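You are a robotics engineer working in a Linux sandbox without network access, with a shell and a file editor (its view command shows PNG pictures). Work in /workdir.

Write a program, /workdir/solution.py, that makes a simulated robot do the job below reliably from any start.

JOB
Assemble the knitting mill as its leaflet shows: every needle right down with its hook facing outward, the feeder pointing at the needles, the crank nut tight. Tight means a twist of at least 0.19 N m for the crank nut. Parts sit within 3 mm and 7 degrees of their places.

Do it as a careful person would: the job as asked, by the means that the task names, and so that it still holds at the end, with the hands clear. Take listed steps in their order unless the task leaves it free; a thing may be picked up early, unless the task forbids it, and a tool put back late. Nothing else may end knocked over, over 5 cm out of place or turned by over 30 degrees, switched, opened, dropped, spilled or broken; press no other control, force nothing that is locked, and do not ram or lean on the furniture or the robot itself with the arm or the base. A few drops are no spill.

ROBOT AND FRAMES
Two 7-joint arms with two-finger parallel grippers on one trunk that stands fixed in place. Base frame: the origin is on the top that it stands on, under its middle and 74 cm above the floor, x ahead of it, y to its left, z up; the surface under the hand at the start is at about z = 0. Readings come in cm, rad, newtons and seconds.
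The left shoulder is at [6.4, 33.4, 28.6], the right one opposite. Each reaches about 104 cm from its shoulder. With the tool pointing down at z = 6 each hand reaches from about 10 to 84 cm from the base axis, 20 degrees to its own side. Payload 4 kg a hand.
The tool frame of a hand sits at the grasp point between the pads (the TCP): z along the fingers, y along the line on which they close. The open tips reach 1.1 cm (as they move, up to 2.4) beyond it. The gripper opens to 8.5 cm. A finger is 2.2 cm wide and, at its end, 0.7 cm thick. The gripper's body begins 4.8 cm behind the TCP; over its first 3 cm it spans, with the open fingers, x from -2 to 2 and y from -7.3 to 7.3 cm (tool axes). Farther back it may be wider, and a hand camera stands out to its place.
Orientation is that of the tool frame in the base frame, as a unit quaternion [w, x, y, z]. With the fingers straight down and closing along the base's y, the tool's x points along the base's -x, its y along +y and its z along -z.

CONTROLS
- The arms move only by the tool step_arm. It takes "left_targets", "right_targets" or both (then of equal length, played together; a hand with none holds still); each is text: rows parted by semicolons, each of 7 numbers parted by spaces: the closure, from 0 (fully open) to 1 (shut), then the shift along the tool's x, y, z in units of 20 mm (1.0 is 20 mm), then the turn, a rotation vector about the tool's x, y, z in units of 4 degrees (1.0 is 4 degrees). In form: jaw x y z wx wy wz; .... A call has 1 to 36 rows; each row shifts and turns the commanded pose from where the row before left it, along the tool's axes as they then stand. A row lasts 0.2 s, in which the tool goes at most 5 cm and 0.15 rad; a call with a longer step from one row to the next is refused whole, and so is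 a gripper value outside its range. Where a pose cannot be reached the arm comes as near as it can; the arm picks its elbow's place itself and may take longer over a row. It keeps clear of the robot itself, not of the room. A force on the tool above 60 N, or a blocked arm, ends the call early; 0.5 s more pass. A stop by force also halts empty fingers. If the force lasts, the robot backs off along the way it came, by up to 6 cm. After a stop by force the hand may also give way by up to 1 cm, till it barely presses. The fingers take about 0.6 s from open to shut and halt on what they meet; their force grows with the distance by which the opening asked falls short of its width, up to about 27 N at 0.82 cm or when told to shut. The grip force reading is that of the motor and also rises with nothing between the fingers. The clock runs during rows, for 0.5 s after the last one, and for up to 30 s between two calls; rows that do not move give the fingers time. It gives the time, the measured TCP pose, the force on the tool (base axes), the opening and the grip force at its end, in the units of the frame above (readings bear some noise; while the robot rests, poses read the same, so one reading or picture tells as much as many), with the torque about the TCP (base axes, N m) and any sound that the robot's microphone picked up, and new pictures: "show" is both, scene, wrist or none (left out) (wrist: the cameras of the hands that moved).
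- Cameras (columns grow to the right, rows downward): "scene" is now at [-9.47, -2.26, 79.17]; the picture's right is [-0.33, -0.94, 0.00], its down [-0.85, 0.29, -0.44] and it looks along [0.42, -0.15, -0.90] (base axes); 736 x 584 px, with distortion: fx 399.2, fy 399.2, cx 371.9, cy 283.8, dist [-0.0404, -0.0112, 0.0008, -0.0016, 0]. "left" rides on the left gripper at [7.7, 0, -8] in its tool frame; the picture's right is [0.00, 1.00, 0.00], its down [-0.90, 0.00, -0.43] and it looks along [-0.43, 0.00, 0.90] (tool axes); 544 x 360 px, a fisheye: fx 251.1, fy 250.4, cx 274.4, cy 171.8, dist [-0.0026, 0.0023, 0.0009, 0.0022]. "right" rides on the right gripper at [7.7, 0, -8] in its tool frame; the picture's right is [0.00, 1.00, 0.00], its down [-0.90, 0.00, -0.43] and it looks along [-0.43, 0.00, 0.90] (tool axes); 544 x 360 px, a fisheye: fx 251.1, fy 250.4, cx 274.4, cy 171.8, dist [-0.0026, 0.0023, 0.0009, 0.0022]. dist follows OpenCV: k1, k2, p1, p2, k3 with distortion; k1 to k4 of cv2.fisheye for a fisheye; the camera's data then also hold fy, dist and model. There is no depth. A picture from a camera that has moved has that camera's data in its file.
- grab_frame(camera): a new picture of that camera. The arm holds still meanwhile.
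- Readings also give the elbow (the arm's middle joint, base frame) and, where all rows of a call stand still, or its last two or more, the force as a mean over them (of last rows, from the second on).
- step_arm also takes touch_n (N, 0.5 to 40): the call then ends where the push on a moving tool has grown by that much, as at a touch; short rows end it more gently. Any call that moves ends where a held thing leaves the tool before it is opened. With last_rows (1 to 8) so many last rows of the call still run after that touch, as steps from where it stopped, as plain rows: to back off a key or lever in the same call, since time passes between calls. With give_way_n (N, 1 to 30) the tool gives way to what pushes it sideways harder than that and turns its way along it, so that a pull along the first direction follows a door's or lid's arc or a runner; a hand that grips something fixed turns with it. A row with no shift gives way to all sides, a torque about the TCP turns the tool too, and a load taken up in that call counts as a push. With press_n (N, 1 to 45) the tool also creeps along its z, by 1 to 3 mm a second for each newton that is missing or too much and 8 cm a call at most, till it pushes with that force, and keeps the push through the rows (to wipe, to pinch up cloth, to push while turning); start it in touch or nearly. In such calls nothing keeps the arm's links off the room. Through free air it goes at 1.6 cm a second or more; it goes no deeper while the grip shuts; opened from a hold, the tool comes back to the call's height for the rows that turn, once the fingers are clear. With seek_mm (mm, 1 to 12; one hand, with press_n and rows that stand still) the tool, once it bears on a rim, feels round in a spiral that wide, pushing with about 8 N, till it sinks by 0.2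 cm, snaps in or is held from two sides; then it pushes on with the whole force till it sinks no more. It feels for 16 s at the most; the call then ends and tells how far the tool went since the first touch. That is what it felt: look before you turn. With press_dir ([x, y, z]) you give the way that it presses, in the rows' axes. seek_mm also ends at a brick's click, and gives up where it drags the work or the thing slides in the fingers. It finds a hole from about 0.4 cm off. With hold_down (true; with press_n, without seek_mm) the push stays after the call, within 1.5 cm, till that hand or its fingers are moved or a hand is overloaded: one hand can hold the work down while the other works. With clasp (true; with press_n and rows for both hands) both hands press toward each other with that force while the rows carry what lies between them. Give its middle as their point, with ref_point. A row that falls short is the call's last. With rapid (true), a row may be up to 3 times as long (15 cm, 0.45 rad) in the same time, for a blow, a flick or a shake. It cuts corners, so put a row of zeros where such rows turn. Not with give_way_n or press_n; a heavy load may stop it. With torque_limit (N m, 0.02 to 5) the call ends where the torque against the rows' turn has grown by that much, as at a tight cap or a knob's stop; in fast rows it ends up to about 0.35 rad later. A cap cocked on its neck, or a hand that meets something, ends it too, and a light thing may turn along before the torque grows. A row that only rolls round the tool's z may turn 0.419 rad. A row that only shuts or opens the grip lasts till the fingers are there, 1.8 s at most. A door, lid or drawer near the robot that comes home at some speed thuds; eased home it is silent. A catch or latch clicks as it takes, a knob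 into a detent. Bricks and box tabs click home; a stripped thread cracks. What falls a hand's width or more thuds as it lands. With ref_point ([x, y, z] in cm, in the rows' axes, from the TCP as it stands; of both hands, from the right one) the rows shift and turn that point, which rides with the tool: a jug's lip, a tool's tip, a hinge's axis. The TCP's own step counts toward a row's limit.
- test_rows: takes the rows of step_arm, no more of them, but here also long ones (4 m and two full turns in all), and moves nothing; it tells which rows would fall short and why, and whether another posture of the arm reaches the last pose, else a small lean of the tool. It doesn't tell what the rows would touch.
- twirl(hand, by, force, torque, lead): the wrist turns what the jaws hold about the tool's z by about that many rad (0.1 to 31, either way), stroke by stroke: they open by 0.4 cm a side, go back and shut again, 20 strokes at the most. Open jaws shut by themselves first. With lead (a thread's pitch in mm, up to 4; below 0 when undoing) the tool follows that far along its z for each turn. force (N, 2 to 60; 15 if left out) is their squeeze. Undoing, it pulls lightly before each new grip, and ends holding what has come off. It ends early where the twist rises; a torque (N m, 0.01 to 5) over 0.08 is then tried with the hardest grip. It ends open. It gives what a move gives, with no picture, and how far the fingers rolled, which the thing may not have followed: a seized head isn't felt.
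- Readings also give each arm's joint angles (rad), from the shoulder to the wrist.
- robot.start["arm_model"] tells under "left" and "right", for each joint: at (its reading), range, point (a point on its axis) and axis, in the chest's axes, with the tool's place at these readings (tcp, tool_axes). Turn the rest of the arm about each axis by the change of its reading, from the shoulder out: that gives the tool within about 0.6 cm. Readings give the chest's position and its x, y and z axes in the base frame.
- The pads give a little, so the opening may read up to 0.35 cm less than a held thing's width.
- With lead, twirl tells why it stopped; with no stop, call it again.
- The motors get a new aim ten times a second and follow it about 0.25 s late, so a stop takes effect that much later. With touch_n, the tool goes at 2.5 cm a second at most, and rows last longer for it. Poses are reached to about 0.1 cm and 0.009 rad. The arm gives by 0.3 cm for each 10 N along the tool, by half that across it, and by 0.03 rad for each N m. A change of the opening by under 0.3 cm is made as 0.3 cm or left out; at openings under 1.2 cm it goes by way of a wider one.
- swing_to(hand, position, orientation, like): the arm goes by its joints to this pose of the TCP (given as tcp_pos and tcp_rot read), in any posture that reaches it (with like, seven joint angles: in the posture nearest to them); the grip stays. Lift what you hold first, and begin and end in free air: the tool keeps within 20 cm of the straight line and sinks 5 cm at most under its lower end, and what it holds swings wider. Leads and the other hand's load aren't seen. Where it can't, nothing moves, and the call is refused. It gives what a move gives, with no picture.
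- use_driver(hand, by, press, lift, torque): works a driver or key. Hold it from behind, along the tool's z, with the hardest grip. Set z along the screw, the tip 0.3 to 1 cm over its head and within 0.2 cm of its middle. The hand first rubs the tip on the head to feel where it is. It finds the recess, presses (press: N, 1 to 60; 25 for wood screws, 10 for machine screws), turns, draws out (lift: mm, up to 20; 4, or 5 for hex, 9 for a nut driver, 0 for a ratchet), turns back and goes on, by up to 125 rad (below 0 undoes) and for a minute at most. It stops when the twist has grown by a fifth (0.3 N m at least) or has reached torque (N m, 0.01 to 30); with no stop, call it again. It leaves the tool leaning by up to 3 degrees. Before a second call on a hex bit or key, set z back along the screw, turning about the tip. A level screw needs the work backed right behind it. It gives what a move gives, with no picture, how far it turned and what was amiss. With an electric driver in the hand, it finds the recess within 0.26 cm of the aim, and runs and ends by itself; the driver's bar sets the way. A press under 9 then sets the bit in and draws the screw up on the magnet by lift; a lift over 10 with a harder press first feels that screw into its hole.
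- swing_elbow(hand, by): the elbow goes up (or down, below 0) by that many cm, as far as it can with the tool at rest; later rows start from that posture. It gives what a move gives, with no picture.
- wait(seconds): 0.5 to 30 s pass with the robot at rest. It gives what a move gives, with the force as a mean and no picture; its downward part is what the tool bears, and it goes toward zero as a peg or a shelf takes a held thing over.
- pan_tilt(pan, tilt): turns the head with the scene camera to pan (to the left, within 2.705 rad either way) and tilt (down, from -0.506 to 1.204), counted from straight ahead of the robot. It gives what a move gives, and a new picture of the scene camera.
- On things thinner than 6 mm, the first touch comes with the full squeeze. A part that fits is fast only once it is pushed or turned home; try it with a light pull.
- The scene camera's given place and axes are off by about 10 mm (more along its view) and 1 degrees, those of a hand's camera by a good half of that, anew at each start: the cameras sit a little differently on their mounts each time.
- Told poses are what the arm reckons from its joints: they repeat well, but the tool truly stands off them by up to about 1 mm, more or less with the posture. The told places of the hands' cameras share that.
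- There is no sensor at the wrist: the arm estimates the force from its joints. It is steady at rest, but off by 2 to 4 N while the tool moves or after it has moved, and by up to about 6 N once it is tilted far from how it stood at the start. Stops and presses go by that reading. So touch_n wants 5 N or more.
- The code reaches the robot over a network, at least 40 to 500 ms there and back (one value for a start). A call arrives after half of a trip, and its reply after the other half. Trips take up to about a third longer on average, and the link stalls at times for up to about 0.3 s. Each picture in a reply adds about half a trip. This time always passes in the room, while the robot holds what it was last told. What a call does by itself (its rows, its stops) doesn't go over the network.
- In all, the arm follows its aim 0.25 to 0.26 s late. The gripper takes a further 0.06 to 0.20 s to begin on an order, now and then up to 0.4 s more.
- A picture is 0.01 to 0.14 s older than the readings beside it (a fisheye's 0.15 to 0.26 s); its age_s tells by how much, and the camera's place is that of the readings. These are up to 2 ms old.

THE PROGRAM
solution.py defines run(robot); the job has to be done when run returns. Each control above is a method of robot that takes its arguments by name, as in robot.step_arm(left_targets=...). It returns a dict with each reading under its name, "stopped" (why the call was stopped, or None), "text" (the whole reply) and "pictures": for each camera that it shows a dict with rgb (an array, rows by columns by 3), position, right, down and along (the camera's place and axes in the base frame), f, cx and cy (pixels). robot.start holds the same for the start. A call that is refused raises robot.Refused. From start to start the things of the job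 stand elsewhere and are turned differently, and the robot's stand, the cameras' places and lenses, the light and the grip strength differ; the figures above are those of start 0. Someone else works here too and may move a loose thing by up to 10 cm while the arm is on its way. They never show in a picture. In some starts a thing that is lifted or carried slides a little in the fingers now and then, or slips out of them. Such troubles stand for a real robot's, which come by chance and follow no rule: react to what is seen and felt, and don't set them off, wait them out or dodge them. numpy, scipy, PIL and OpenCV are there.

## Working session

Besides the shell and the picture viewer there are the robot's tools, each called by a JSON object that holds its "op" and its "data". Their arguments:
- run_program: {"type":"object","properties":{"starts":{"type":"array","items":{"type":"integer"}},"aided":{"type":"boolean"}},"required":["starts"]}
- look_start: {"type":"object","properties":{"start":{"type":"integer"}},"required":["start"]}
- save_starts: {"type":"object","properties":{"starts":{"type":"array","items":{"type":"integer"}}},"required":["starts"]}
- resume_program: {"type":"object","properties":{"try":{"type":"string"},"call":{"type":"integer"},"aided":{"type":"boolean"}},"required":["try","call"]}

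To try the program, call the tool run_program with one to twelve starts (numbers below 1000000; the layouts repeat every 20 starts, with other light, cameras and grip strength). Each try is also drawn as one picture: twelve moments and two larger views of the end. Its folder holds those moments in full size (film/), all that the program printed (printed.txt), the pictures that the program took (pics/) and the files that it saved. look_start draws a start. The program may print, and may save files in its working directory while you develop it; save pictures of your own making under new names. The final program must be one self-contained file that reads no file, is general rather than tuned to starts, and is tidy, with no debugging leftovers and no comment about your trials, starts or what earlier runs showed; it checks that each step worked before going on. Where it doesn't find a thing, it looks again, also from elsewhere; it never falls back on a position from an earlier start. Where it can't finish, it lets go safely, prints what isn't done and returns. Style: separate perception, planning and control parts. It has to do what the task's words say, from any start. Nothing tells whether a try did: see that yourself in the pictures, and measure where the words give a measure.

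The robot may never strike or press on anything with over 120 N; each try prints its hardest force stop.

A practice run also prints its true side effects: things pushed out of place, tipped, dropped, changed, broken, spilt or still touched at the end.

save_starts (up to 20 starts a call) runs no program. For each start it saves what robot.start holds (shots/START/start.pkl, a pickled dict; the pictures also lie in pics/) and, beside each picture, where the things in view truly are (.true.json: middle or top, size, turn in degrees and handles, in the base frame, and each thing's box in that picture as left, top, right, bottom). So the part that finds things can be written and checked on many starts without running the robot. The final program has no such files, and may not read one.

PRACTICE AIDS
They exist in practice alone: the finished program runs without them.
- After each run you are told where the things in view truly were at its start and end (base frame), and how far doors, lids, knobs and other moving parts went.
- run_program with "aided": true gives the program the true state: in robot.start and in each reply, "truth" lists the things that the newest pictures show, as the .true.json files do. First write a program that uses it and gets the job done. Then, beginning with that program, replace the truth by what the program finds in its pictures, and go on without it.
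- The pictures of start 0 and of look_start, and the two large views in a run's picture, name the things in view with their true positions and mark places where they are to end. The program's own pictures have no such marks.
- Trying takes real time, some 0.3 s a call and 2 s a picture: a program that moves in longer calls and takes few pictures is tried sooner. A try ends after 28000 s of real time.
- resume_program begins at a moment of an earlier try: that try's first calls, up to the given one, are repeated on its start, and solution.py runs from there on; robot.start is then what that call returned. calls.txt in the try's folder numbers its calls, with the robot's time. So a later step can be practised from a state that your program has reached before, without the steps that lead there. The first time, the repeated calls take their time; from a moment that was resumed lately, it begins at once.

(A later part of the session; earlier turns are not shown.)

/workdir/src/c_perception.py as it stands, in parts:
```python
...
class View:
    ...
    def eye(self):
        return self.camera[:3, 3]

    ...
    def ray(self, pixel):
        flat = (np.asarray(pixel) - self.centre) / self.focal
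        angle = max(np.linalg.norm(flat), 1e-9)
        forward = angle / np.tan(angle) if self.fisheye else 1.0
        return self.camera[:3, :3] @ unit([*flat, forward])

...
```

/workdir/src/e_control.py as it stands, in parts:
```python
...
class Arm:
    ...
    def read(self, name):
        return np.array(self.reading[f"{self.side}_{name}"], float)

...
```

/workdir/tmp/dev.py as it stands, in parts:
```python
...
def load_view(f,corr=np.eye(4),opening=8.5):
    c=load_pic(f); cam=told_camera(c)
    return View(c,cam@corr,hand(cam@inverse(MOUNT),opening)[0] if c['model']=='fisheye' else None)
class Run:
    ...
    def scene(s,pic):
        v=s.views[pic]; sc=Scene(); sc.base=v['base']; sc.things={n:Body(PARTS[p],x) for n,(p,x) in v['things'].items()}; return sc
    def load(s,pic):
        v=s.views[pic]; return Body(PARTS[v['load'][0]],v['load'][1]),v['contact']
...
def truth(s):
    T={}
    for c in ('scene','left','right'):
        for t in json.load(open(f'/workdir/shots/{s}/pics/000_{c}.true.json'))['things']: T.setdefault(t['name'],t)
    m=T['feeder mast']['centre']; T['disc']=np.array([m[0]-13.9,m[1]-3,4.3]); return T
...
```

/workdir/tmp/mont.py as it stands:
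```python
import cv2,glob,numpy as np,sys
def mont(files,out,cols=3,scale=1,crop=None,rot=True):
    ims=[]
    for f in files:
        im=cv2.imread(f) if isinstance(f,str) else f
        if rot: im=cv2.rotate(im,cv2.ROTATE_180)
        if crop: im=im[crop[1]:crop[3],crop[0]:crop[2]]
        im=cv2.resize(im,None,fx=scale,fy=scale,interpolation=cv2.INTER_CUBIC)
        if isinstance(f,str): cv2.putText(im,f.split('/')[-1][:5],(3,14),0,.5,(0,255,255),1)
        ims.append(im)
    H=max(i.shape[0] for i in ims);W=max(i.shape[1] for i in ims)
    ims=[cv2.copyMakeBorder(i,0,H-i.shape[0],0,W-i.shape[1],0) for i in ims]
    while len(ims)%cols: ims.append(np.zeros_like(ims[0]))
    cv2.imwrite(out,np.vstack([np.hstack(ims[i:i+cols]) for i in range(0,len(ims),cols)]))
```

```bash
cd /workdir && cat src/g_task.py; cat build.py; cat tmp/debug_addon.py; cat lg; cat tmp/dev.py; cat tmp/ed.py
```

```text
# ======================================================================================
# The job
# ======================================================================================

# Seats are given in the host's frame. So far above its seat a part meets its guide (entry), and is
# surely inside it (caught).
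Step = namedtuple("Step", "part host seats entry caught")
NEEDLES = [f"needle {number}" for number in range(1, 13)]
LOOSE = (RACK, CYLINDER, RING, CRANK, FEEDER, NUT, MAST_IN_HOLDER)
LEANS = (0, -10, 10, -20, 20, -30, 30)
NUT_TORQUE = 0.3


def turned(position, step):
    return [pose(position, yaw) for yaw in range(0, 360, step)]


STEPS = [Step(RING, BASE, turned((0, 0, 0), 30), 0.42, 0.25),
         Step(CYLINDER, BASE, turned((0, 0, 0.6), 90), 1.85, 1.0),
         Step(CRANK, BASE, [pose((*SHAFT, 0.84), 180)], 2.55, 0.6),
         Step(NUT, BASE, turned((*SHAFT, 2.04), 30), 1.35, 0.85),
         *[Step(NEEDLE, CYLINDER, SLOTS, 3.5, 2.0)] * len(SLOTS),
         Step(MAST, BASE, turned((*SOCKET, 0), 90), 1.8, 1.0),
         Step(FEEDER, MAST, turned((0, 0, 8.5), 90), 1.3, 0.7)]


class Assembly(Cell):
    def __init__(self, robot):
        super().__init__(robot)
        self.fitted, self.taken = {}, set()

    # ---- finding things

    def find_base(self):
        picture = self.robot.start["pictures"]["scene"]
        for pan, tilt in ((0, 1.1), (0.4, 1.0), (-0.4, 1.0), (0, 0.8), (None, None)):
            found = find(View(picture, told_camera(picture)), BASE, self.scene)
            if found and found[0].quality > 0.55:
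                self.scene.note(BASE.name, BASE, found[0].place)
                return
            if pan is not None:
                picture = self.robot.pan_tilt(pan=pan, tilt=tilt)["pictures"]["scene"]
        raise Setback("the mill's base is nowhere to be seen")

    def calibrate(self, arm):
        """Finds how the camera sits on the hand by looking at the base from three sides."""
        views, sightings = [], []
        for tool in circuit(arm, apply(self.scene.base, BASE.middle), 24, self.obstacles(arm)):
            self.travel(arm, tool)
            view = arm.look()
            guess, _ = search(view, BASE, self.scene.base, [], 2 if views else 4, (-3, 0, 3))
            for _ in range(2):
                found = fit(view, BASE, guess, [Body(STOPS, guess)], FREE, reaches=(7, 4, 2.5, 1.5, 1.5))
                guess = found.place
            if found.quality > 0.4:
                views.append(view)
                sightings.append(found.place)
                self.scene.base = pose(found.place[:3, 3], yaw_of(found.place))
        if len(views) < 3:
            raise Setback(f"the {arm.side} camera cannot make out the base")
        arm.mount, self.scene.base, misfit = camera_mount(views, sightings, arm.mount)
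        if misfit > 5:
            raise Setback(f"the {arm.side} camera's views do not agree")
        for view in views:
            view.camera = view.tool @ arm.mount
        return views

    def spot(self, views, parts):
        for part in parts:
            found = [each for view in views for each in find(view, part, self.scene)]
            if found and max(map(merit, found)) > 0.45:
                self.scene.note(part.name, part, self.scene.settled(max(found, key=merit).place))

    def survey(self):
        self.find_base()
        self.scene.note(UNSEEN.name, UNSEEN, self.scene.base)
        views = []
        for arm, side in zip(self.arms[::-1], (-1, 1)):
            self.engage(arm)
            views += self.calibrate(arm)
            views.append(self.look_at(arm, apply(self.scene.base, (3, 17 * side, -3)), 38))
        del self.scene.things[UNSEEN.name]
        self.spot(views, LOOSE)
        self.scene.note(MAST.name, MAST, self.scene[HOLDER.name].place)
        self.scene.note(HOLDER.name, HOLDER, self.scene[HOLDER.name].place)
        self.stock(self.scene[RACK.name].place)

    def stock(self, rack):
        """Notes where the rack stands, and with it the needles that are still in it."""
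        self.scene.note(RACK.name, RACK, rack)
        for name, hole in zip(NEEDLES, RACK_HOLES):
            if name not in self.taken:
                self.scene.note(name, NEEDLE, rack @ hole)

    # ---- one step

    def free_seats(self, step):
        host = self.scene[step.host.name].place
        if step.part is FEEDER:
            inward = self.scene.base[:3, 3] - host[:3, 3]
            return [max(step.seats, key=lambda seat: (host @ seat)[:3, 0] @ inward)]
        return [seat for seat in step.seats
                if not any(seat is taken for taken in self.fitted.values())]

    def next_name(self, step):
        """The needles nearest to a shoulder go first, while the cylinder is still open."""
        if step.part is not NEEDLE:
            return step.part.name
        return min((name for name in NEEDLES if name not in self.fitted),
                   key=lambda name: min(np.linalg.norm(self.scene[name].place[:2, 3]
                                                       - arm.chain.shoulder[:2]) for arm in self.arms))

    def plan(self, name, step):
        seats, host = self.free_seats(step), self.scene[step.host.name].place
        options = []
        for arm in self.arms:
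            obstacles = self.obstacles(arm, name, parked=True)
            change = 0.7 if distance(arm.aim, self.berth(arm)) < 3 else 0.0
            options += [(grasp.effort + change, arm, grasp, obstacles)
                        for grasp in grasps(step.part, (0,) if step.part is NUT else LEANS)]
        plan = best_plan(self.scene[name], [host @ seat for seat in seats], options)
        if plan is None:
            raise Setback(f"neither hand can take the {name} to its seat")
        return plan.arm, plan.grasp, seats[plan.seat]

    def measure_source(self, view, name):
        """Measures a part that is about to be taken. Returns how far it is from where it was."""
        part, before = self.scene[name]
        if part is NEEDLE:
            rack = track(view, self.scene, RACK.name, 0.8, focus=before[:3, 3], slack=FLAT)
            if rack.quality < 0.4:
                raise Setback("the needle rack is not where it was")
            self.stock(rack.place)
            place = self.scene[name].place
            found = fit(view, part, place, self.scene.screens(name), (0.03, 0.03, 0.01, 0.2, 0.2, 0.2))
            found = found._replace(place=place)
        elif part is MAST:
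            others = self.scene.screens(name, HOLDER.name)
            guess, _ = search(view, MAST_IN_HOLDER, before, others, 0.8)
            found = fit(view, MAST_IN_HOLDER, guess, others, FLAT)
        else:
            found = track(view, self.scene, name, 1.0, yaws=(-6, -3, 0, 3, 6) if part.period else (0,),
                          slack=FLAT)
            if found.quality < 0.5:
                found = max([found, *find(view, part, self.scene)], key=merit)
            tilted = fit(view, part, found.place, self.scene.screens(name), FREE)
            if tilted.quality > found.quality + 0.12:
                found = tilted
        if found.quality < 0.4:
            raise Setback(f"the {name} is not where it was")
        self.scene.note(name, part, found.place)
        return distance(before, found.place) + angle_between(before, found.place) / 15

    def fetch(self, name, step):
        for _ in range(4):
            arm, grasp, seat = self.plan(name, step)
            self.engage(arm)
            self.travel(arm, raised(self.scene[name].place @ grasp.tool, 6))
            arm.open_to(grasp.width + TAKING_GAP)
            if self.measure_source(arm.look(), name) < 1.0:
                break
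        tool = self.scene[name].place @ grasp.tool
        arm.move(raised(tool, 4))
        if arm.feel(tool):
            raise Setback(f"the fingers met something beside the {name}")
        arm.take(*self.scene[name], grasp)
        self.taken.add(name)
        del self.scene.things[name]
        arm.move(raised(tool, 4))
        return arm, seat

    def sight(self, arm, step, seat):
        """Measures the load and its host in one picture. Returns the tool's pose at the seat."""
        view, host = arm.look(), step.host.name
        found = held(view, arm.load, arm.contact)
        if found.quality < 0.3:
            raise Setback(f"the {step.part.name} cannot be made out in the fingers")
        arm.load = Body(step.part, inverse(view.tool) @ found.place)
        focus = (self.scene[host].place @ seat)[:3, 3]
        measured = track(view, self.scene, host, 0.5, [Body(step.part, found.place)], focus=focus,
                         slack=FLAT)
        if measured.quality < 0.35:
            raise Setback(f"the {host} is not where it was")
        self.scene.note(host, step.host, measured.place)
        return self.goal(arm, step, seat)

    def goal(self, arm, step, seat):
        return self.scene[step.host.name].place @ seat @ inverse(arm.load.place)

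    def insert(self, arm, step, seat):
        host = self.scene[step.host.name]
        focus = (host.place @ seat)[:3, 3] + step.entry * UP
        above = hover(arm, self.goal(arm, step, seat), host, focus, step.entry + 1.3,
                      self.obstacles(arm))
        self.travel(arm, above)
        for _ in range(6):
            goal = self.sight(arm, step, seat)
            start = raised(goal, step.entry + 0.5)
            if np.linalg.norm(start[:2, 3] - arm.aim[:2, 3]) > 0.8:
                arm.move(raised(start, max(arm.aim[2, 3] - start[2, 3], 0)))
            arm.move(start)
            arm.press(10, step.entry + 0.5)
            short = arm.measured[2, 3] - goal[2, 3]
            if 0.25 < short < step.entry - 0.3 and step.part is not NUT:
                arm.press(20, short)
                short = arm.measured[2, 3] - goal[2, 3]
            if short < step.caught:
                return
            if short > step.entry - 0.3:
                rim = raised(arm.measured @ arm.load.place, step.entry - short)
                arm.load = Body(step.part, inverse(arm.measured) @ rim)
            arm.move(raised(goal, max(short, step.entry) + 1.0))
        raise Setback(f"the {step.part.name} will not go in")

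    def tighten(self, arm):
        arm.move(raised(arm.aim, 0.3))
        for _ in range(5):
            if arm.screw(NUT_TORQUE, 1.0):
                return
        raise Setback("the crank nut does not become tight")

    def inspect(self, arm, name, step, seat):
        view, host = arm.look(), step.host.name
        place = self.scene[host].place @ seat
        found = fit(view, step.part, place, self.scene.screens(name), (0.1, 0.1, 0.5, 2, 2, 3), place)
        if found.quality < 0.35 or distance(found.place, place) > 0.3:
            raise Setback(f"the {name} does not sit in its place")

    def mount(self, step):
        name = self.next_name(step)
        arm, seat = self.fetch(name, step)
        self.insert(arm, step, seat)
        if step.part is NUT:
            self.tighten(arm)
        arm.open_to(arm.width + RELEASING_GAP)
        self.scene.note(name, step.part, self.scene[step.host.name].place @ seat)
        arm.move(raised(arm.aim, 6))
        self.inspect(arm, name, step, seat)
        self.fitted[name] = seat

    def build(self):
        if not self.scene.things:
            self.survey()
        while len(self.fitted) < len(STEPS):
            self.mount(STEPS[len(self.fitted)])
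        for arm in self.arms:
            self.park(arm)


def run(robot):
    Assembly(robot).build()
"""build.py [final] [stop=N] [resume=RUN:CALL] [extra=file]"""
import sys,glob,pickle,base64
a=dict((x.split('=')+[1])[:2] for x in sys.argv[1:])
s=''.join(open(f).read() for f in sorted(glob.glob('/workdir/src/[a-z]_*.py')))
if 'final' not in a:
    d=open('/workdir/tmp/debug_addon.py').read()
    if 'stop' in a: d=d.replace('_STOP_AFTER = 99','_STOP_AFTER = '+a['stop'])
    if 'resume' in a:
        r,c=a['resume'].split(':'); f=glob.glob(f'/workdir/runs/{r}*/debug.pkl')[0]
        d=d.replace('_RESUME = None','_RESUME = '+repr(base64.b64encode(pickle.dumps(pickle.load(open(f,'rb'))['ck'][int(c)]))))
    if 'extra' in a: d+=open(a['extra']).read()
    s+=d
compile(s,'solution.py','exec'); open('/workdir/solution.py','w').write(s); print(len(s.splitlines()),'lines')


# ---------------------------------------------------------------- development only
import pickle as _pk, base64 as _b64, time as _time, traceback as _tb
_RESUME = None
_STOP_AFTER = 99
_LOG = []; _FITS = []; _CK = {}
_S = {'call': 0, 'pic': 0, 'depth': 0, 'time': 0.0}
def _show(p): return '(%.2f %.2f %.2f y%.1f t%.1f)' % (*p[:3, 3], yaw_of(p), tilt_of(p))
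def _v(v, n=2): return '[' + ' '.join(f'{x:.{n}f}' for x in v) + ']'
def _log(s): _LOG.append(f"{_S['call']:4d} {_S['time']:6.1f} {s}")
class _Proxy:
    def __init__(s, r): s._r = r; s.start = r.start; s.Refused = r.Refused
    def __getattr__(s, name):
        f = getattr(s._r, name)
        def g(**k):
            try: r = f(**k)
            except s._r.Refused as e:
                _S['call'] += 1; _log(f'   . {name} REFUSED {e}'); raise
            _S['call'] += 1; _S['time'] = r.get('time', _S['time'])
            side = k.get('hand') or k.get('camera') or ('left' if 'left_targets' in k else 'right')
            if name in ('grab_frame', 'pan_tilt'): _S['pic'] += 1; _log(f"   . pic {_S['pic']} {side}")
            else:
                o = {a: b for a, b in k.items() if a in ('touch_n', 'press_n', 'seek_mm', 'by', 'torque')}
                snd = [l for l in r['text'].split('\n') if 'sound' in l.lower() or 'microphone' in l.lower() or 'rolled' in l]
                _log(f"   . {name[:5]} {side[0]} {o or ''} {_v(r[side+'_tcp_pos'])} F{_v(r[side+'_force'],0)} op{r[side+'_opening']} {(r['stopped'] or '')[:70]} {snd or ''}")
            return r
        return g
def _body(b): return (b.part.name if b.part is not MAST_IN_HOLDER else 'MIH', b.place)
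_PARTS = {p.name: p for p in list(globals().values()) if isinstance(p, Part) and p is not MAST_IN_HOLDER}; _PARTS['MIH'] = MAST_IN_HOLDER
_View_init = View.__init__
def _vi(s, *a, **k): _View_init(s, *a, **k); s.index = _S['pic']
View.__init__ = _vi
_look = Arm.look
def _lk(s):
    v = _look(s); job = _S['job']
    _FITS.append(dict(kind='view', pic=v.index, call=_S['call'], side=s.side, camera=v.camera, tool=v.tool, opening=s.opening, base=job.scene.base,
                      things={n: _body(b) for n, b in job.scene.things.items()}, load=_body(s.load) if s.load else None, contact=s.contact))
    return v
Arm.look = _lk
def _wrap_fit(name):
    f = globals()[name]
    def g(view, *a, **k):
        _S['depth'] += 1; t = _time.process_time()
        try: r = f(view, *a, **k)
        finally: _S['depth'] -= 1
        if _S['depth'] == 0:
            if name == 'track': part, guess = a[0][a[1]]
            elif name == 'held': part, guess = a[0].part, view.tool @ a[0].place
            elif name == 'fit': part, guess = a[0], a[1]
            else: part, guess = a[0], None
            for x in (r if isinstance(r, list) else [r]):
                d = ''
                if guess is not None:
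                    ax = view.tool @ a[1] if name == 'held' else pose(guess[:3, 3])
                    d = 'd' + _v(untwist(inverse(ax) @ x.place @ inverse(guess) @ ax))
                _log(f' {name} p{view.index} {part.name} q{x.quality:.2f} n{x.count} {_show(x.place)} {d} {_time.process_time()-t:.1f}s')
                _FITS.append(dict(kind=name, pic=view.index, part=_body(Body(part, x.place))[0], place=x.place, guess=guess, q=x.quality))
            if isinstance(r, list) and not r: _log(f' {name} p{view.index} {part.name} none')
        return r
    globals()[name] = g
for _n in _WRAPPED if '_WRAPPED' in globals() else ('fit', 'track', 'held', 'find', 'find_fallen'):
    if _n in globals(): _wrap_fit(_n)
_cm = camera_mount
def camera_mount(v, s, m):
    r = _cm(v, s, m); _log(f' mount d{_v(untwist(inverse(m) @ r[0]))} base {_show(r[1])} misfit {r[2]:.1f}'); return r
_plan = Assembly.plan
def _pl(s, name, step, *a, **k):
    t = _time.process_time(); r = _plan(s, name, step, *a, **k); tool = s.scene[name].place @ r[1].tool
    _log(f'plan {name} {r[0].side} w{r[1].width} lean{180-tilt_of(tool):.0f} at {_v(tool[:3,3],1)} cam{_v(tool[:2,0],1)} seat{yaw_of(r[2]):.0f} {_time.process_time()-t:.1f}s'); return r
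Assembly.plan = _pl
_SB = Setback.__init__
def _sb(s, *a): _SB(s, *a); _log(f'SETBACK {a[0]}')
Setback.__init__ = _sb
def _state(job):
    seats = {n: [(i, j) for i, st in enumerate(STEPS) for j, x in enumerate(st.seats) if x is seat][0] for n, seat in job.fitted.items()}
    return dict(S={k: _S[k] for k in ('call', 'pic', 'time')}, base=job.scene.base, things={n: _body(b) for n, b in job.scene.things.items()}, fitted=seats, taken=set(job.taken),
                start=_S['start'], arms=[dict(mount=a.mount, aim=a.aim, closure=a.closure, width=a.width, contact=a.contact, load=_body(a.load) if a.load else None) for a in job.arms])
_mount = Assembly.mount
class _Stop(BaseException): pass
def _mt(s, step):
    _CK[_S['call']] = _state(s); _log(f'== CHECKPOINT step {len(s.fitted)} {step.part.name}')
    if len(s.fitted) >= _STOP_AFTER: raise _Stop()
    return _mount(s, step)
Assembly.mount = _mt
_init = Assembly.__init__
def _in(s, robot):
    _S['job'] = s; now = robot.start
    if _RESUME:
        st = _pk.loads(_b64.b64decode(_RESUME)); robot.start = st['start']
    _S['start'] = {k: v for k, v in robot.start.items() if k != 'pictures'}
    _S['start']['pictures'] = {c: {k: v for k, v in p.items() if k != 'rgb'} for c, p in robot.start['pictures'].items()}
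    _init(s, robot)
    if _RESUME:
        _S.update(st['S']); s.scene.base = st['base']; s.scene.things = {n: Body(_PARTS[p], x) for n, (p, x) in st['things'].items()}
        s.fitted = {n: STEPS[i].seats[j] for n, (i, j) in st['fitted'].items()}
        for a, d in zip(s.arms, st['arms']):
            a.__dict__.update(d); a.reading = now
            if a.load: a.load = Body(_PARTS[a.load[0]], a.load[1])
        s.survey = lambda: None; s.taken = st.get('taken', set(s.fitted))
Assembly.__init__ = _in
_run = run
def run(robot):
    t = _time.time()
    try: _run(_Proxy(robot))
    except _Stop: pass
    except Exception: e = _tb.format_exc(); _log(e); print(e[-500:])
    finally:
        _CK[_S['call']] = _state(_S['job'])
        _log(f'END wall {_time.time()-t:.0f}s cpu {_time.process_time():.0f}s')
        open('log.txt', 'w').write('\n'.join(_LOG) + '\n'); _pk.dump(dict(fits=_FITS, ck=_CK), open('debug.pkl', 'wb'))
        print(_LOG[-1], 'fitted', len(_S['job'].fitted), 'setbacks', sum('SETBACK' in l for l in _LOG))
#!/bin/bash
# lg RUN [from to] [all]
f=$(ls -d /workdir/runs/$1*)/log.txt
awk -v a=${2:-0} -v b=${3:-99999} '$1 ~ /^[0-9]+$/ && $1>=a && $1<=b' $f | { if [ -z "$4" ]; then grep -v '   \. '; else grep -v '   \. pic'; fi; } | sed -E 's/^ *([0-9]+) +[0-9.]+ +/\1 /; s/ 0\.[0-9]s$//; s/-0\.00/0/g; s/ 0\.00/ 0/g; s/\[0\.00/[0/; s/([ [-])0\./\1./g; s/needle cylinder/cyl/; s/stopped by a touch: the push grew by as much as was asked/TOUCH/' | cut -c1-${W:-150}
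import sys,glob,json,pickle,time
sys.path.insert(0,'/workdir/tmp')
for _f in sorted(glob.glob('/workdir/src/[a-z]_*.py')): exec(compile(open(_f).read(),_f,'exec'))
from mont import mont
np.set_printoptions(precision=2,suppress=True,linewidth=160)
MOUNT=from_axes([[0,1,0],[-.9026,0,-.4305],[-.4305,0,.9026]],[7.7,0,-8])
PARTS={p.name:p for p in list(globals().values()) if isinstance(p,Part) and p is not MAST_IN_HOLDER}; PARTS['MIH']=MAST_IN_HOLDER
def load_pic(f):
    c=json.load(open(f.replace('.png','.json'))); c['rgb']=cv2.imread(f)[...,::-1]; return c
def load_view(f,corr=np.eye(4),opening=8.5):
    c=load_pic(f); cam=told_camera(c)
    return View(c,cam@corr,hand(cam@inverse(MOUNT),opening)[0] if c['model']=='fisheye' else None)
class Run:
    def __init__(s,r):
        s.dir=glob.glob(f'/workdir/runs/{r}*')[0]; d=pickle.load(open(s.dir+'/debug.pkl','rb')); s.fits,s.ck=d['fits'],d['ck']
        s.views={v['pic']:v for v in s.fits if v['kind']=='view'}
        s.files=sorted(f for f in glob.glob(s.dir+'/pics/*.png') if not f.split('/')[-1].startswith('000_'))
    def file(s,pic):
        v=s.views[pic]
        for f in s.files:
            if v['side'] in f.split('/')[-1]:
                c=json.load(open(f.replace('.png','.json')))
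                if abs(np.linalg.norm(np.array(c['position'])-v['tool'][:3,3])-11.1)<.4 and np.linalg.norm(np.array(c['position'])-(v['tool']@MOUNT)[:3,3])<.2:
                    yield f
    def view(s,pic):
        v=s.views[pic]; k=sorted(s.views).index(pic); hand_files=[f for f in s.files if 'scene' not in f.split('/')[-1]]
        f=hand_files[k-len(s.views)]
        return View(load_pic(f),v['camera'],hand(v['tool'],v['opening'])[0])
    def scene(s,pic):
        v=s.views[pic]; sc=Scene(); sc.base=v['base']; sc.things={n:Body(PARTS[p],x) for n,(p,x) in v['things'].items()}; return sc
    def load(s,pic):
        v=s.views[pic]; return Body(PARTS[v['load'][0]],v['load'][1]),v['contact']
    def draw(s,pic,zoom=2,box=None):
        view=s.view(pic); sc=s.scene(pic); last={}
        for f in s.fits:
            if f['kind']!='view' and f['pic']==pic: last[f['part']]=f
        items=[]
        for n,f in last.items():
            o=[b for b in sc.screens() if b.part is not UNSEEN and not (b.part.name==PARTS[n].name and distance(b.place,f['place'])<2)]+[Body(PARTS[m],g['place']) for m,g in last.items() if g['kind']=='held' and m!=n]
            items.append((PARTS[n],f['place'],[] if f['kind']=='held' else o))
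        im=overlay(view,items,zoom)
        if box: im=im[box[1]*zoom:box[3]*zoom,box[0]*zoom:box[2]*zoom].copy()
        cv2.putText(im,str(pic),(3,14),0,.5,(0,255,255),1); return im
def overlay(view,items,zoom=2,box=None):
    im=cv2.resize(np.ascontiguousarray(view.picture['rgb'][...,::-1]),None,fx=zoom,fy=zoom,interpolation=cv2.INTER_CUBIC); allp=[]
    for part,place,others in items:
        l,a=view.edges(part,place,others)
        if not len(l): continue
        p,n=view.normals(place,l,a); o=view.edge_offsets(p,n,1.5); allp.append(p)
        for u,e in zip(p,o): cv2.circle(im,tuple(np.round((u+.5)*zoom-.5).astype(int)),1,(0,255,0) if abs(e)<.7 else (0,0,255) if np.isfinite(e) else (255,0,255),-1)
    if box and allp:
        p=np.vstack(allp); c=(p.min(0)+p.max(0))/2*zoom
        im=cv2.getRectSubPix(im,(box,box),tuple(np.round(c)+.5))
    return im
def show(p): return '(%.2f %.2f %.2f yaw %.1f tilt %.1f)'%(*p[:3,3],yaw_of(p),tilt_of(p))
def truth(s):
    T={}
    for c in ('scene','left','right'):
        for t in json.load(open(f'/workdir/shots/{s}/pics/000_{c}.true.json'))['things']: T.setdefault(t['name'],t)
    m=T['feeder mast']['centre']; T['disc']=np.array([m[0]-13.9,m[1]-3,4.3]); return T
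def zoomed(r,pic,point,rad=40,z=6,draw=True,g=.7):
    v=r.view(pic); c=np.round(v.project(np.array([point]))[0]).astype(int); c=np.clip(c,rad,[544-rad,360-rad])
    box=(c[0]-rad,c[1]-rad,c[0]+rad,c[1]+rad)
    if draw: im=r.draw(pic,z,box)
    else: im=cv2.resize(np.ascontiguousarray(v.picture['rgb'][box[1]:box[3],box[0]:box[2],::-1]),None,fx=z,fy=z,interpolation=cv2.INTER_CUBIC)
    return (255*(im/255.)**g).astype(np.uint8)
def sub(p,*pairs):
    s=open(p).read()
    for a,b in pairs:
        assert a in s,(p,a); s=s.replace(a,b)
    open(p,'w').write(s)
def between(p,a,b,new):
    s=open(p).read(); i=s.index(a); j=s.index(b,i) if b else len(s); open(p,'w').write(s[:i]+new+s[j:])
A,B,C,D,E,F,G=[__import__('glob').glob('/workdir/src/%s_*.py'%k)[0] for k in 'abcdefg']
```

```bash
cd /workdir && ls runs runs/014_start0; cat runs/014_start0/calls.txt | cut -c1-600; W=250 ./lg 014 0 100 all; cat tmp/fake.py
```

```text
runs:
002_start2
003_start2
004_start2
005_start2
006_start2
007_start2
008_start2
009_start2
010_start2
011_start2
012_start2
013_start2
014_start0

runs/014_start0:
calls.txt
debug.pkl
film
film.png
log.txt
pics
printed.txt
solution.py
1 5.5 s swing_to
0 find p0 base q0.86 n268 (31.47 -10.07 5.52 y0.0 t0.0)  3.0s
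0 find p0 base q0.36 n176 (14.94 -44.49 4.30 y-15.7 t0.0)  3.0s
0 find p0 base q0.34 n173 (16.29 54.80 4.18 y85.0 t0.0)  3.0s
1 . swing l  [47.23 -.30 36.77] F[3 -3 1] op8.51 stopped (left hand): the arm was blocked (forearm on something outside 
1 SETBACK the left arm did not finish a swing: stopped (left hand): the arm was blocked (forearm on something outside); the commanded pose is now the measured one
1 Traceback (most recent call last):
1 END wall 6s cpu 4s
exec(open('/workdir/tmp/dev.py').read())
import os
def layout(s):
    f=f'/workdir/tmp/layout{s}.pkl'
    if os.path.exists(f): return pickle.load(open(f,'rb'))
    T=truth(s); v=load_view(f'shots/{s}/pics/000_scene.png'); sc=Scene(); sc.base=find(v,BASE,sc)[0].place
    base=pose(T['disc']); fix=base@inverse(sc.base); L={'base':base}
    for p in (RING,CYLINDER,CRANK,NUT,FEEDER):
        r=find(v,p,sc)
        if p.name in T: c=T[p.name]['centre']; yaw=yaw_of(r[0].place) if r else 0; x=pose(c[:2]+[1.1],yaw)@shift(*(-p.middle*[1,1,0]))
        else: x=fix@r[0].place; x=pose([*x[:2,3],1.1],yaw_of(x))
        L[p.name]=x
    L[RACK.name]=base@shift(-3.8,-28.5,-3.2); L[HOLDER.name]=base@shift(13.9,3,-3.2)
    pickle.dump(L,open(f,'wb')); return L
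class Fake:
    class Refused(Exception): pass
    def __init__(s,n):
        s.start=pickle.load(open(f'/workdir/shots/{n}/start.pkl','rb')); s.r=dict(s.start); s.t=0; s.notes=[]
        ch=from_axes(s.start['chest axes'],s.start['chest position']); s.ch={h:Chain(s.start['arm_model'][h],ch) for h in ('left','right')}
        s.q={h:np.array(s.start[h+'_joint angles']) for h in s.ch}; s.cmd={h:s.ch[h].forward(s.q[h])[0] for h in s.ch}
    def reply(s,h):
        s.r=dict(s.r); s.r[h+'_tcp_pos']=s.cmd[h][:3,3]; s.r[h+'_tcp_rot']=np.roll(Rotation.from_matrix(s.cmd[h][:3,:3]).as_quat(),1); s.r[h+'_joint angles']=s.q[h]; s.r['stopped']=None; s.t+=.8; return s.r
    def step_arm(s,**k):
        h='left' if 'left_targets' in k else 'right'
        for row in k[h+'_targets'].split(';'):
            v=np.array(row.split(),float); s.cmd[h]=s.cmd[h]@twist(np.r_[v[1:4]*2,v[4:]*4]); s.t+=max(.2,np.linalg.norm(v[1:4])*2/2.5 if 'touch_n' in k else 0)
            q=s.ch[h].solve(s.cmd[h],s.q[h])
            if q is None: s.notes.append(f'rows at limit {h} {show(s.cmd[h])} {s.q[h]}')
            else: s.q[h]=q
        s.r[h+'_opening']=float(np.interp(v[0],CLOSURES[::-1],OPENINGS[::-1])) if v[0]<1 else s.width
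        return s.reply(h)
    def swing_to(s,hand,position,orientation,like):
        s.t+=max(2,np.abs(np.array(like)-s.q[hand]).max()/.3); s.q[hand]=np.array(like); s.cmd[hand]=pose(position); s.cmd[hand][:3,:3]=Rotation.from_quat(np.roll(orientation,-1)).as_matrix(); return s.reply(hand)
class Dry(Assembly):
    def find_base(s): s.scene.base=s.L['base']
    def calibrate(s,arm):
        c=circuit(arm,apply(s.scene.base,BASE.middle),24,s.obstacles(arm)); assert len(c)==3
        for t in c: s.travel(arm,t)
        return []
    def spot(s,view,parts):
        for p in parts: s.scene.note(p.name,p,s.L[p.name])
    def measure_source(s,v,n): return 0
    def sight(s,arm,step,seat): return s.goal(arm,step,seat)
    def tighten(s,arm): s.robot.t+=150
    def inspect(s,*a): pass
    def plan(s,name,step):
        r=super().plan(name,step); s.robot.width=r[1].width
        s.out.append(f'{r[0].side[0]}{180-tilt_of(s.scene[name].place@r[1].tool):.0f}'+('e' if r[1].width==.9 else '')); return r
Arm.look=lambda s: None
if __name__=='__main__':
  for n in map(int,sys.argv[1:]):
    f=Fake(n); j=Dry(f); j.L=layout(n); j.out=[]; t=time.time()
    try: j.build(); res='ok'
    except Setback as e: res='FAIL '+str(e)
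    print(n,res,' '.join(j.out),f'sim {f.t:.0f}s cpu {time.time()-t:.0f}s',len(f.notes),f.notes[:1],flush=True)
```

View /workdir/start0/pics/000_scene.png

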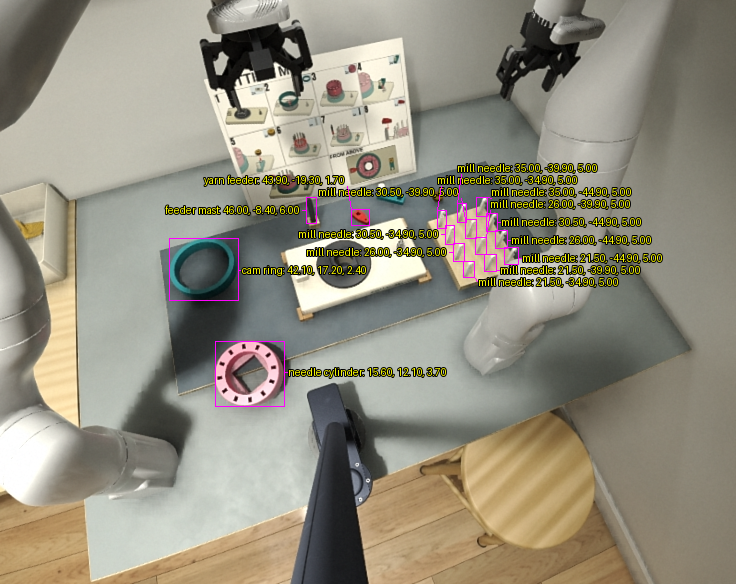

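```bash
cd /workdir && cat > solution.py <<'EOF'
def run(robot):
    for pan,tilt in ((0,0.35),(0,-0.15),(0.7,0.2),(-0.7,0.2)):
        robot.pan_tilt(pan=pan,tilt=tilt)
EOF
```

```text
(no output)
```

{"op": "run_program", "data": {"starts": [0]}}

```text
start 0: the program ran to its end; ended at 9 s after 4 calls; force stops 0; side effects: none; picture: runs/015_start0/film.png
truly, at the start (base frame, cm): cam ring middle [42.1, 17.2, 2.4], turned 105.0 degrees; needle cylinder middle [15.6, 12.1, 3.7], turned 112.0 degrees; mill needle middle [21.5, -34.9, 5.0], turned -90.0 degrees; mill needle middle [21.5, -39.9, 5.0], turned -90.0 degrees; mill needle middle [21.5, -44.9, 5.0], turned -90.0 degrees; mill needle middle [26.0, -34.9, 5.0], turned -90.0 degrees; mill needle middle [26.0, -39.9, 5.0], turned -90.0 degrees; mill needle middle [26.0, -44.9, 5.0], turned -90.0 degrees; mill needle middle [30.5, -34.9, 5.0], turned -90.0 degrees; mill needle middle [30.5, -39.9, 5.0], turned -90.0 degrees; mill needle middle [30.5, -44.9, 5.0], turned -90.0 degrees; mill needle middle [35.0, -34.9, 5.0], turned -90.0 degrees; mill needle middle [35.0, -39.9, 5.0], turned -90.0 degrees; mill needle middle [35.0, -44.9, 5.0], turned -90.0 degrees; feeder mast middle [46.0, -8.4, 6.0], turned -90.0 degrees; yarn feeder middle [43.9, -19.3, 1.7], turned -153.0 degrees
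truly, at the end (base frame, cm): cam ring middle [42.1, 17.2, 2.4], turned 105.0 degrees; needle cylinder middle [15.6, 12.1, 3.7], turned 112.0 degrees; mill needle middle [21.5, -34.9, 5.0], turned -90.0 degrees; mill needle middle [21.5, -39.9, 5.0], turned -90.0 degrees; mill needle middle [21.5, -44.9, 5.0], turned -90.0 degrees; mill needle middle [26.0, -34.9, 5.0], turned -90.0 degrees; mill needle middle [26.0, -39.9, 5.0], turned -90.0 degrees; mill needle middle [26.0, -44.9, 5.0], turned -90.0 degrees; mill needle middle [30.5, -34.9, 5.0], turned -90.0 degrees; mill needle middle [30.5, -39.9, 5.0], turned -90.0 degrees; mill needle middle [30.5, -44.9, 5.0], turned -90.0 degrees; mill needle middle [35.0, -34.9, 5.0], turned -90.0 degrees; mill needle middle [35.0, -39.9, 5.0], turned -90.0 degrees; mill needle middle [35.0, -44.9, 5.0], turned -90.0 degrees; feeder mast middle [46.0, -8.4, 6.0], turned -90.0 degrees; yarn feeder middle [43.9, -19.3, 1.7], turned -153.0 degrees
```

```bash
cd /workdir && ls runs/015_start0/pics; cat tmp/mont.py; python -c "
import cv2,glob,numpy as np
f=sorted(x for x in glob.glob('runs/015_start0/pics/*scene.png'))[-4:]
im=[cv2.resize(cv2.imread(x),None,fx=.7,fy=.7,interpolation=cv2.INTER_AREA) for x in f]
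cv2.imwrite('tmp/v021.png',np.vstack([np.hstack(im[:2]),np.hstack(im[2:])]))"
```

```text
000_left.json
000_left.png
000_right.json
000_right.png
000_scene.json
000_scene.png
001_scene.json
001_scene.png
002_scene.json
002_scene.png
003_scene.json
003_scene.png
004_scene.json
004_scene.png
import cv2,glob,numpy as np,sys
def mont(files,out,cols=3,scale=1,crop=None,rot=True):
    ims=[]
    for f in files:
        im=cv2.imread(f) if isinstance(f,str) else f
        if rot: im=cv2.rotate(im,cv2.ROTATE_180)
        if crop: im=im[crop[1]:crop[3],crop[0]:crop[2]]
        im=cv2.resize(im,None,fx=scale,fy=scale,interpolation=cv2.INTER_CUBIC)
        if isinstance(f,str): cv2.putText(im,f.split('/')[-1][:5],(3,14),0,.5,(0,255,255),1)
        ims.append(im)
    H=max(i.shape[0] for i in ims);W=max(i.shape[1] for i in ims)
    ims=[cv2.copyMakeBorder(i,0,H-i.shape[0],0,W-i.shape[1],0) for i in ims]
    while len(ims)%cols: ims.append(np.zeros_like(ims[0]))
    cv2.imwrite(out,np.vstack([np.hstack(ims[i:i+cols]) for i in range(0,len(ims),cols)]))
```

View /workdir/tmp/v021.png

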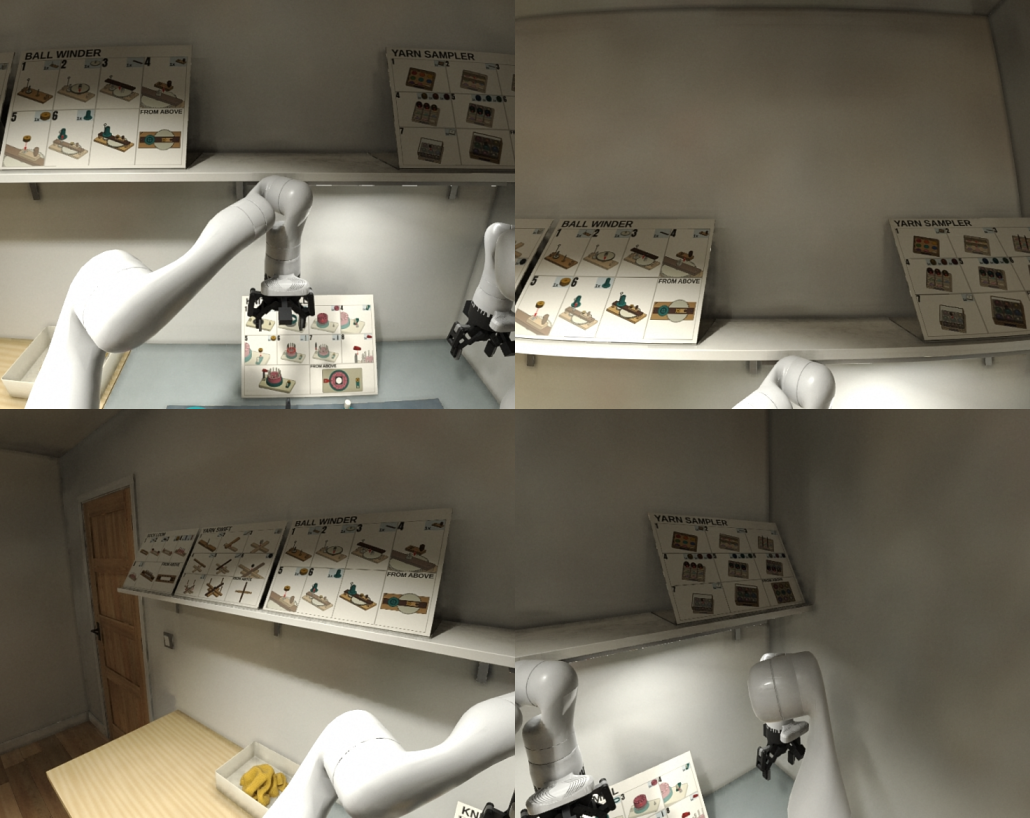

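```bash
cd /workdir && cat > tmp/t20.py <<'EOF'
exec(open('/workdir/tmp/dev.py').read())
v=load_view('runs/015_start0/pics/001_scene.png'); print(v.eye)
for px in ([200,240],[200,260],[520,240],[520,262],[560,268],[645,285],[345,282],[48,282],[330,218]):
    r=v.ray(px); print(px,[np.round(v.eye+r*(x-v.eye[0])/r[0],1) for x in (51.5,73)])
cv2.imwrite('tmp/v022.png',cv2.resize(cv2.imread('runs/015_start0/pics/001_scene.png')[190:330,280:736],None,fx=2.4,fy=2.4,interpolation=cv2.INTER_CUBIC))
for s in range(20):
    st=pickle.load(open(f'shots/{s}/start.pkl','rb')); d=truth(s)['disc']
    print(s,d[:2],np.array(st['left_tcp_pos'])-[d[0],d[1],0],np.array(st['right_tcp_pos'])-[d[0],d[1],0],np.array(st['left_tcp_rot']),st['left_elbow'][2],st['right_elbow'][2])
EOF
python tmp/t20.py
```

```text
[-5.27 -0.02 86.21]
[200, 240] [array([51.5, 24.9, 72.2]), array([73. , 34.3, 66.9])]
[200, 260] [array([51.5, 25.3, 69.2]), array([73. , 34.9, 62.7])]
[520, 240] [array([ 51.5, -21.7,  72.2]), array([ 73. , -29.9,  66.8])]
[520, 262] [array([ 51.5, -22.1,  68.8]), array([ 73. , -30.5,  62.2])]
[560, 268] [array([ 51.5, -28.2,  67.9]), array([ 73. , -38.9,  60.9])]
[645, 285] [array([ 51.5, -41.6,  65.2]), array([ 73. , -57.4,  57.2])]
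[345, 282] [array([51.5,  3.9, 65.7]), array([73. ,  5.4, 57.9])]
[48, 282] [array([51.5, 48.8, 65.7]), array([73. , 67.2, 57.9])]
[330, 218] [array([51.5,  5.9, 75.4]), array([73. ,  8.1, 71.3])]
0 [ 32.1 -11.4] [13.52  5.96 37.2 ] [ 12.52 -42.31  27.12] [0. 0. 1. 0.] 63.0 67.59
1 [27.1  3.6] [17.99  5.09 27.94] [ 16.36 -36.28  28.72] [-0. -0.  1. -0.] 66.82 56.81
2 [32.1  3.6] [21.48  5.76 27.08] [ 14.32 -40.53  27.65] [ 0. -0.  1.  0.] 63.29 67.49
3 [32.1  3.6] [21.95  2.03 30.01] [  5.2  -30.53  36.5 ] [0. 0. 1. 0.] 62.41 65.7
4 [27.1  3.6] [27.17 -3.04 30.34] [ 17.73 -46.91  32.  ] [ 0. -0.  1.  0.] 60.72 68.19
5 [32.1 18.6] [22.73 18.48 26.52] [ 12.75 -28.79  26.29] [ 0. -0.  1.  0.] 63.2 67.0
6 [32.1  8.6] [11.61  5.66 26.28] [ 15.32 -35.15  32.01] [0. 0. 1. 0.] 67.79 66.2
7 [32.1 -6.4] [13.87  5.13 37.13] [ 16.68 -50.96  26.43] [0. 0. 1. 0.] 64.61 65.4
8 [32.1  8.6] [11.05  7.18 28.88] [  8.77 -29.74  34.09] [ 0. -0.  1.  0.] 68.42 68.78
9 [ 32.1 -11.4] [13.64  7.02 37.11] [  7.07 -43.42  29.7 ] [0. 0. 1. 0.] 63.3 69.39
10 [32.1  8.6] [11.69  5.52 29.32] [ 16.99 -32.01  28.13] [ 0. -0.  1.  0.] 67.71 64.6
11 [ 32.1 -11.4] [13.77  8.41 36.4 ] [  9.13 -35.84  33.82] [-0. -0.  1.  0.] 64.11 69.7
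12 [32.1 -1.4] [22.15  4.61 29.72] [ 19.68 -45.48  30.21] [ 0.  0.  1. -0.] 61.69 64.62
13 [27.1  3.6] [26.57  4.91 29.28] [ 17.87 -47.29  32.4 ] [0. 0. 1. 0.] 63.18 68.61
14 [32.1 -1.4] [13.77  4.32 37.15] [ 13.36 -41.75  28.7 ] [0. 0. 1. 0.] 66.31 68.32
15 [32.1 -1.4] [22.1   5.39 30.27] [  9.82 -33.22  30.45] [0. 0. 1. 0.] 61.99 60.6
16 [32.1 -6.4] [13.76  3.5  37.13] [  3.42 -43.73  36.97] [ 0. -0.  1.  0.] 63.9 70.6
17 [32.1  3.6] [13.84 -2.82 37.14] [ 21.25 -48.38  29.58] [0. 0. 1. 0.] 65.58 64.21
18 [27.1  3.6] [10.43 -1.41 26.59] [ 17.63 -45.09  30.24] [0. 0. 1. 0.] 68.11 68.5
19 [32.1 -1.4] [13.89  2.15 37.14] [ 10.22 -44.89  27.29] [ 0. -0.  1.  0.] 65.61 68.49
```

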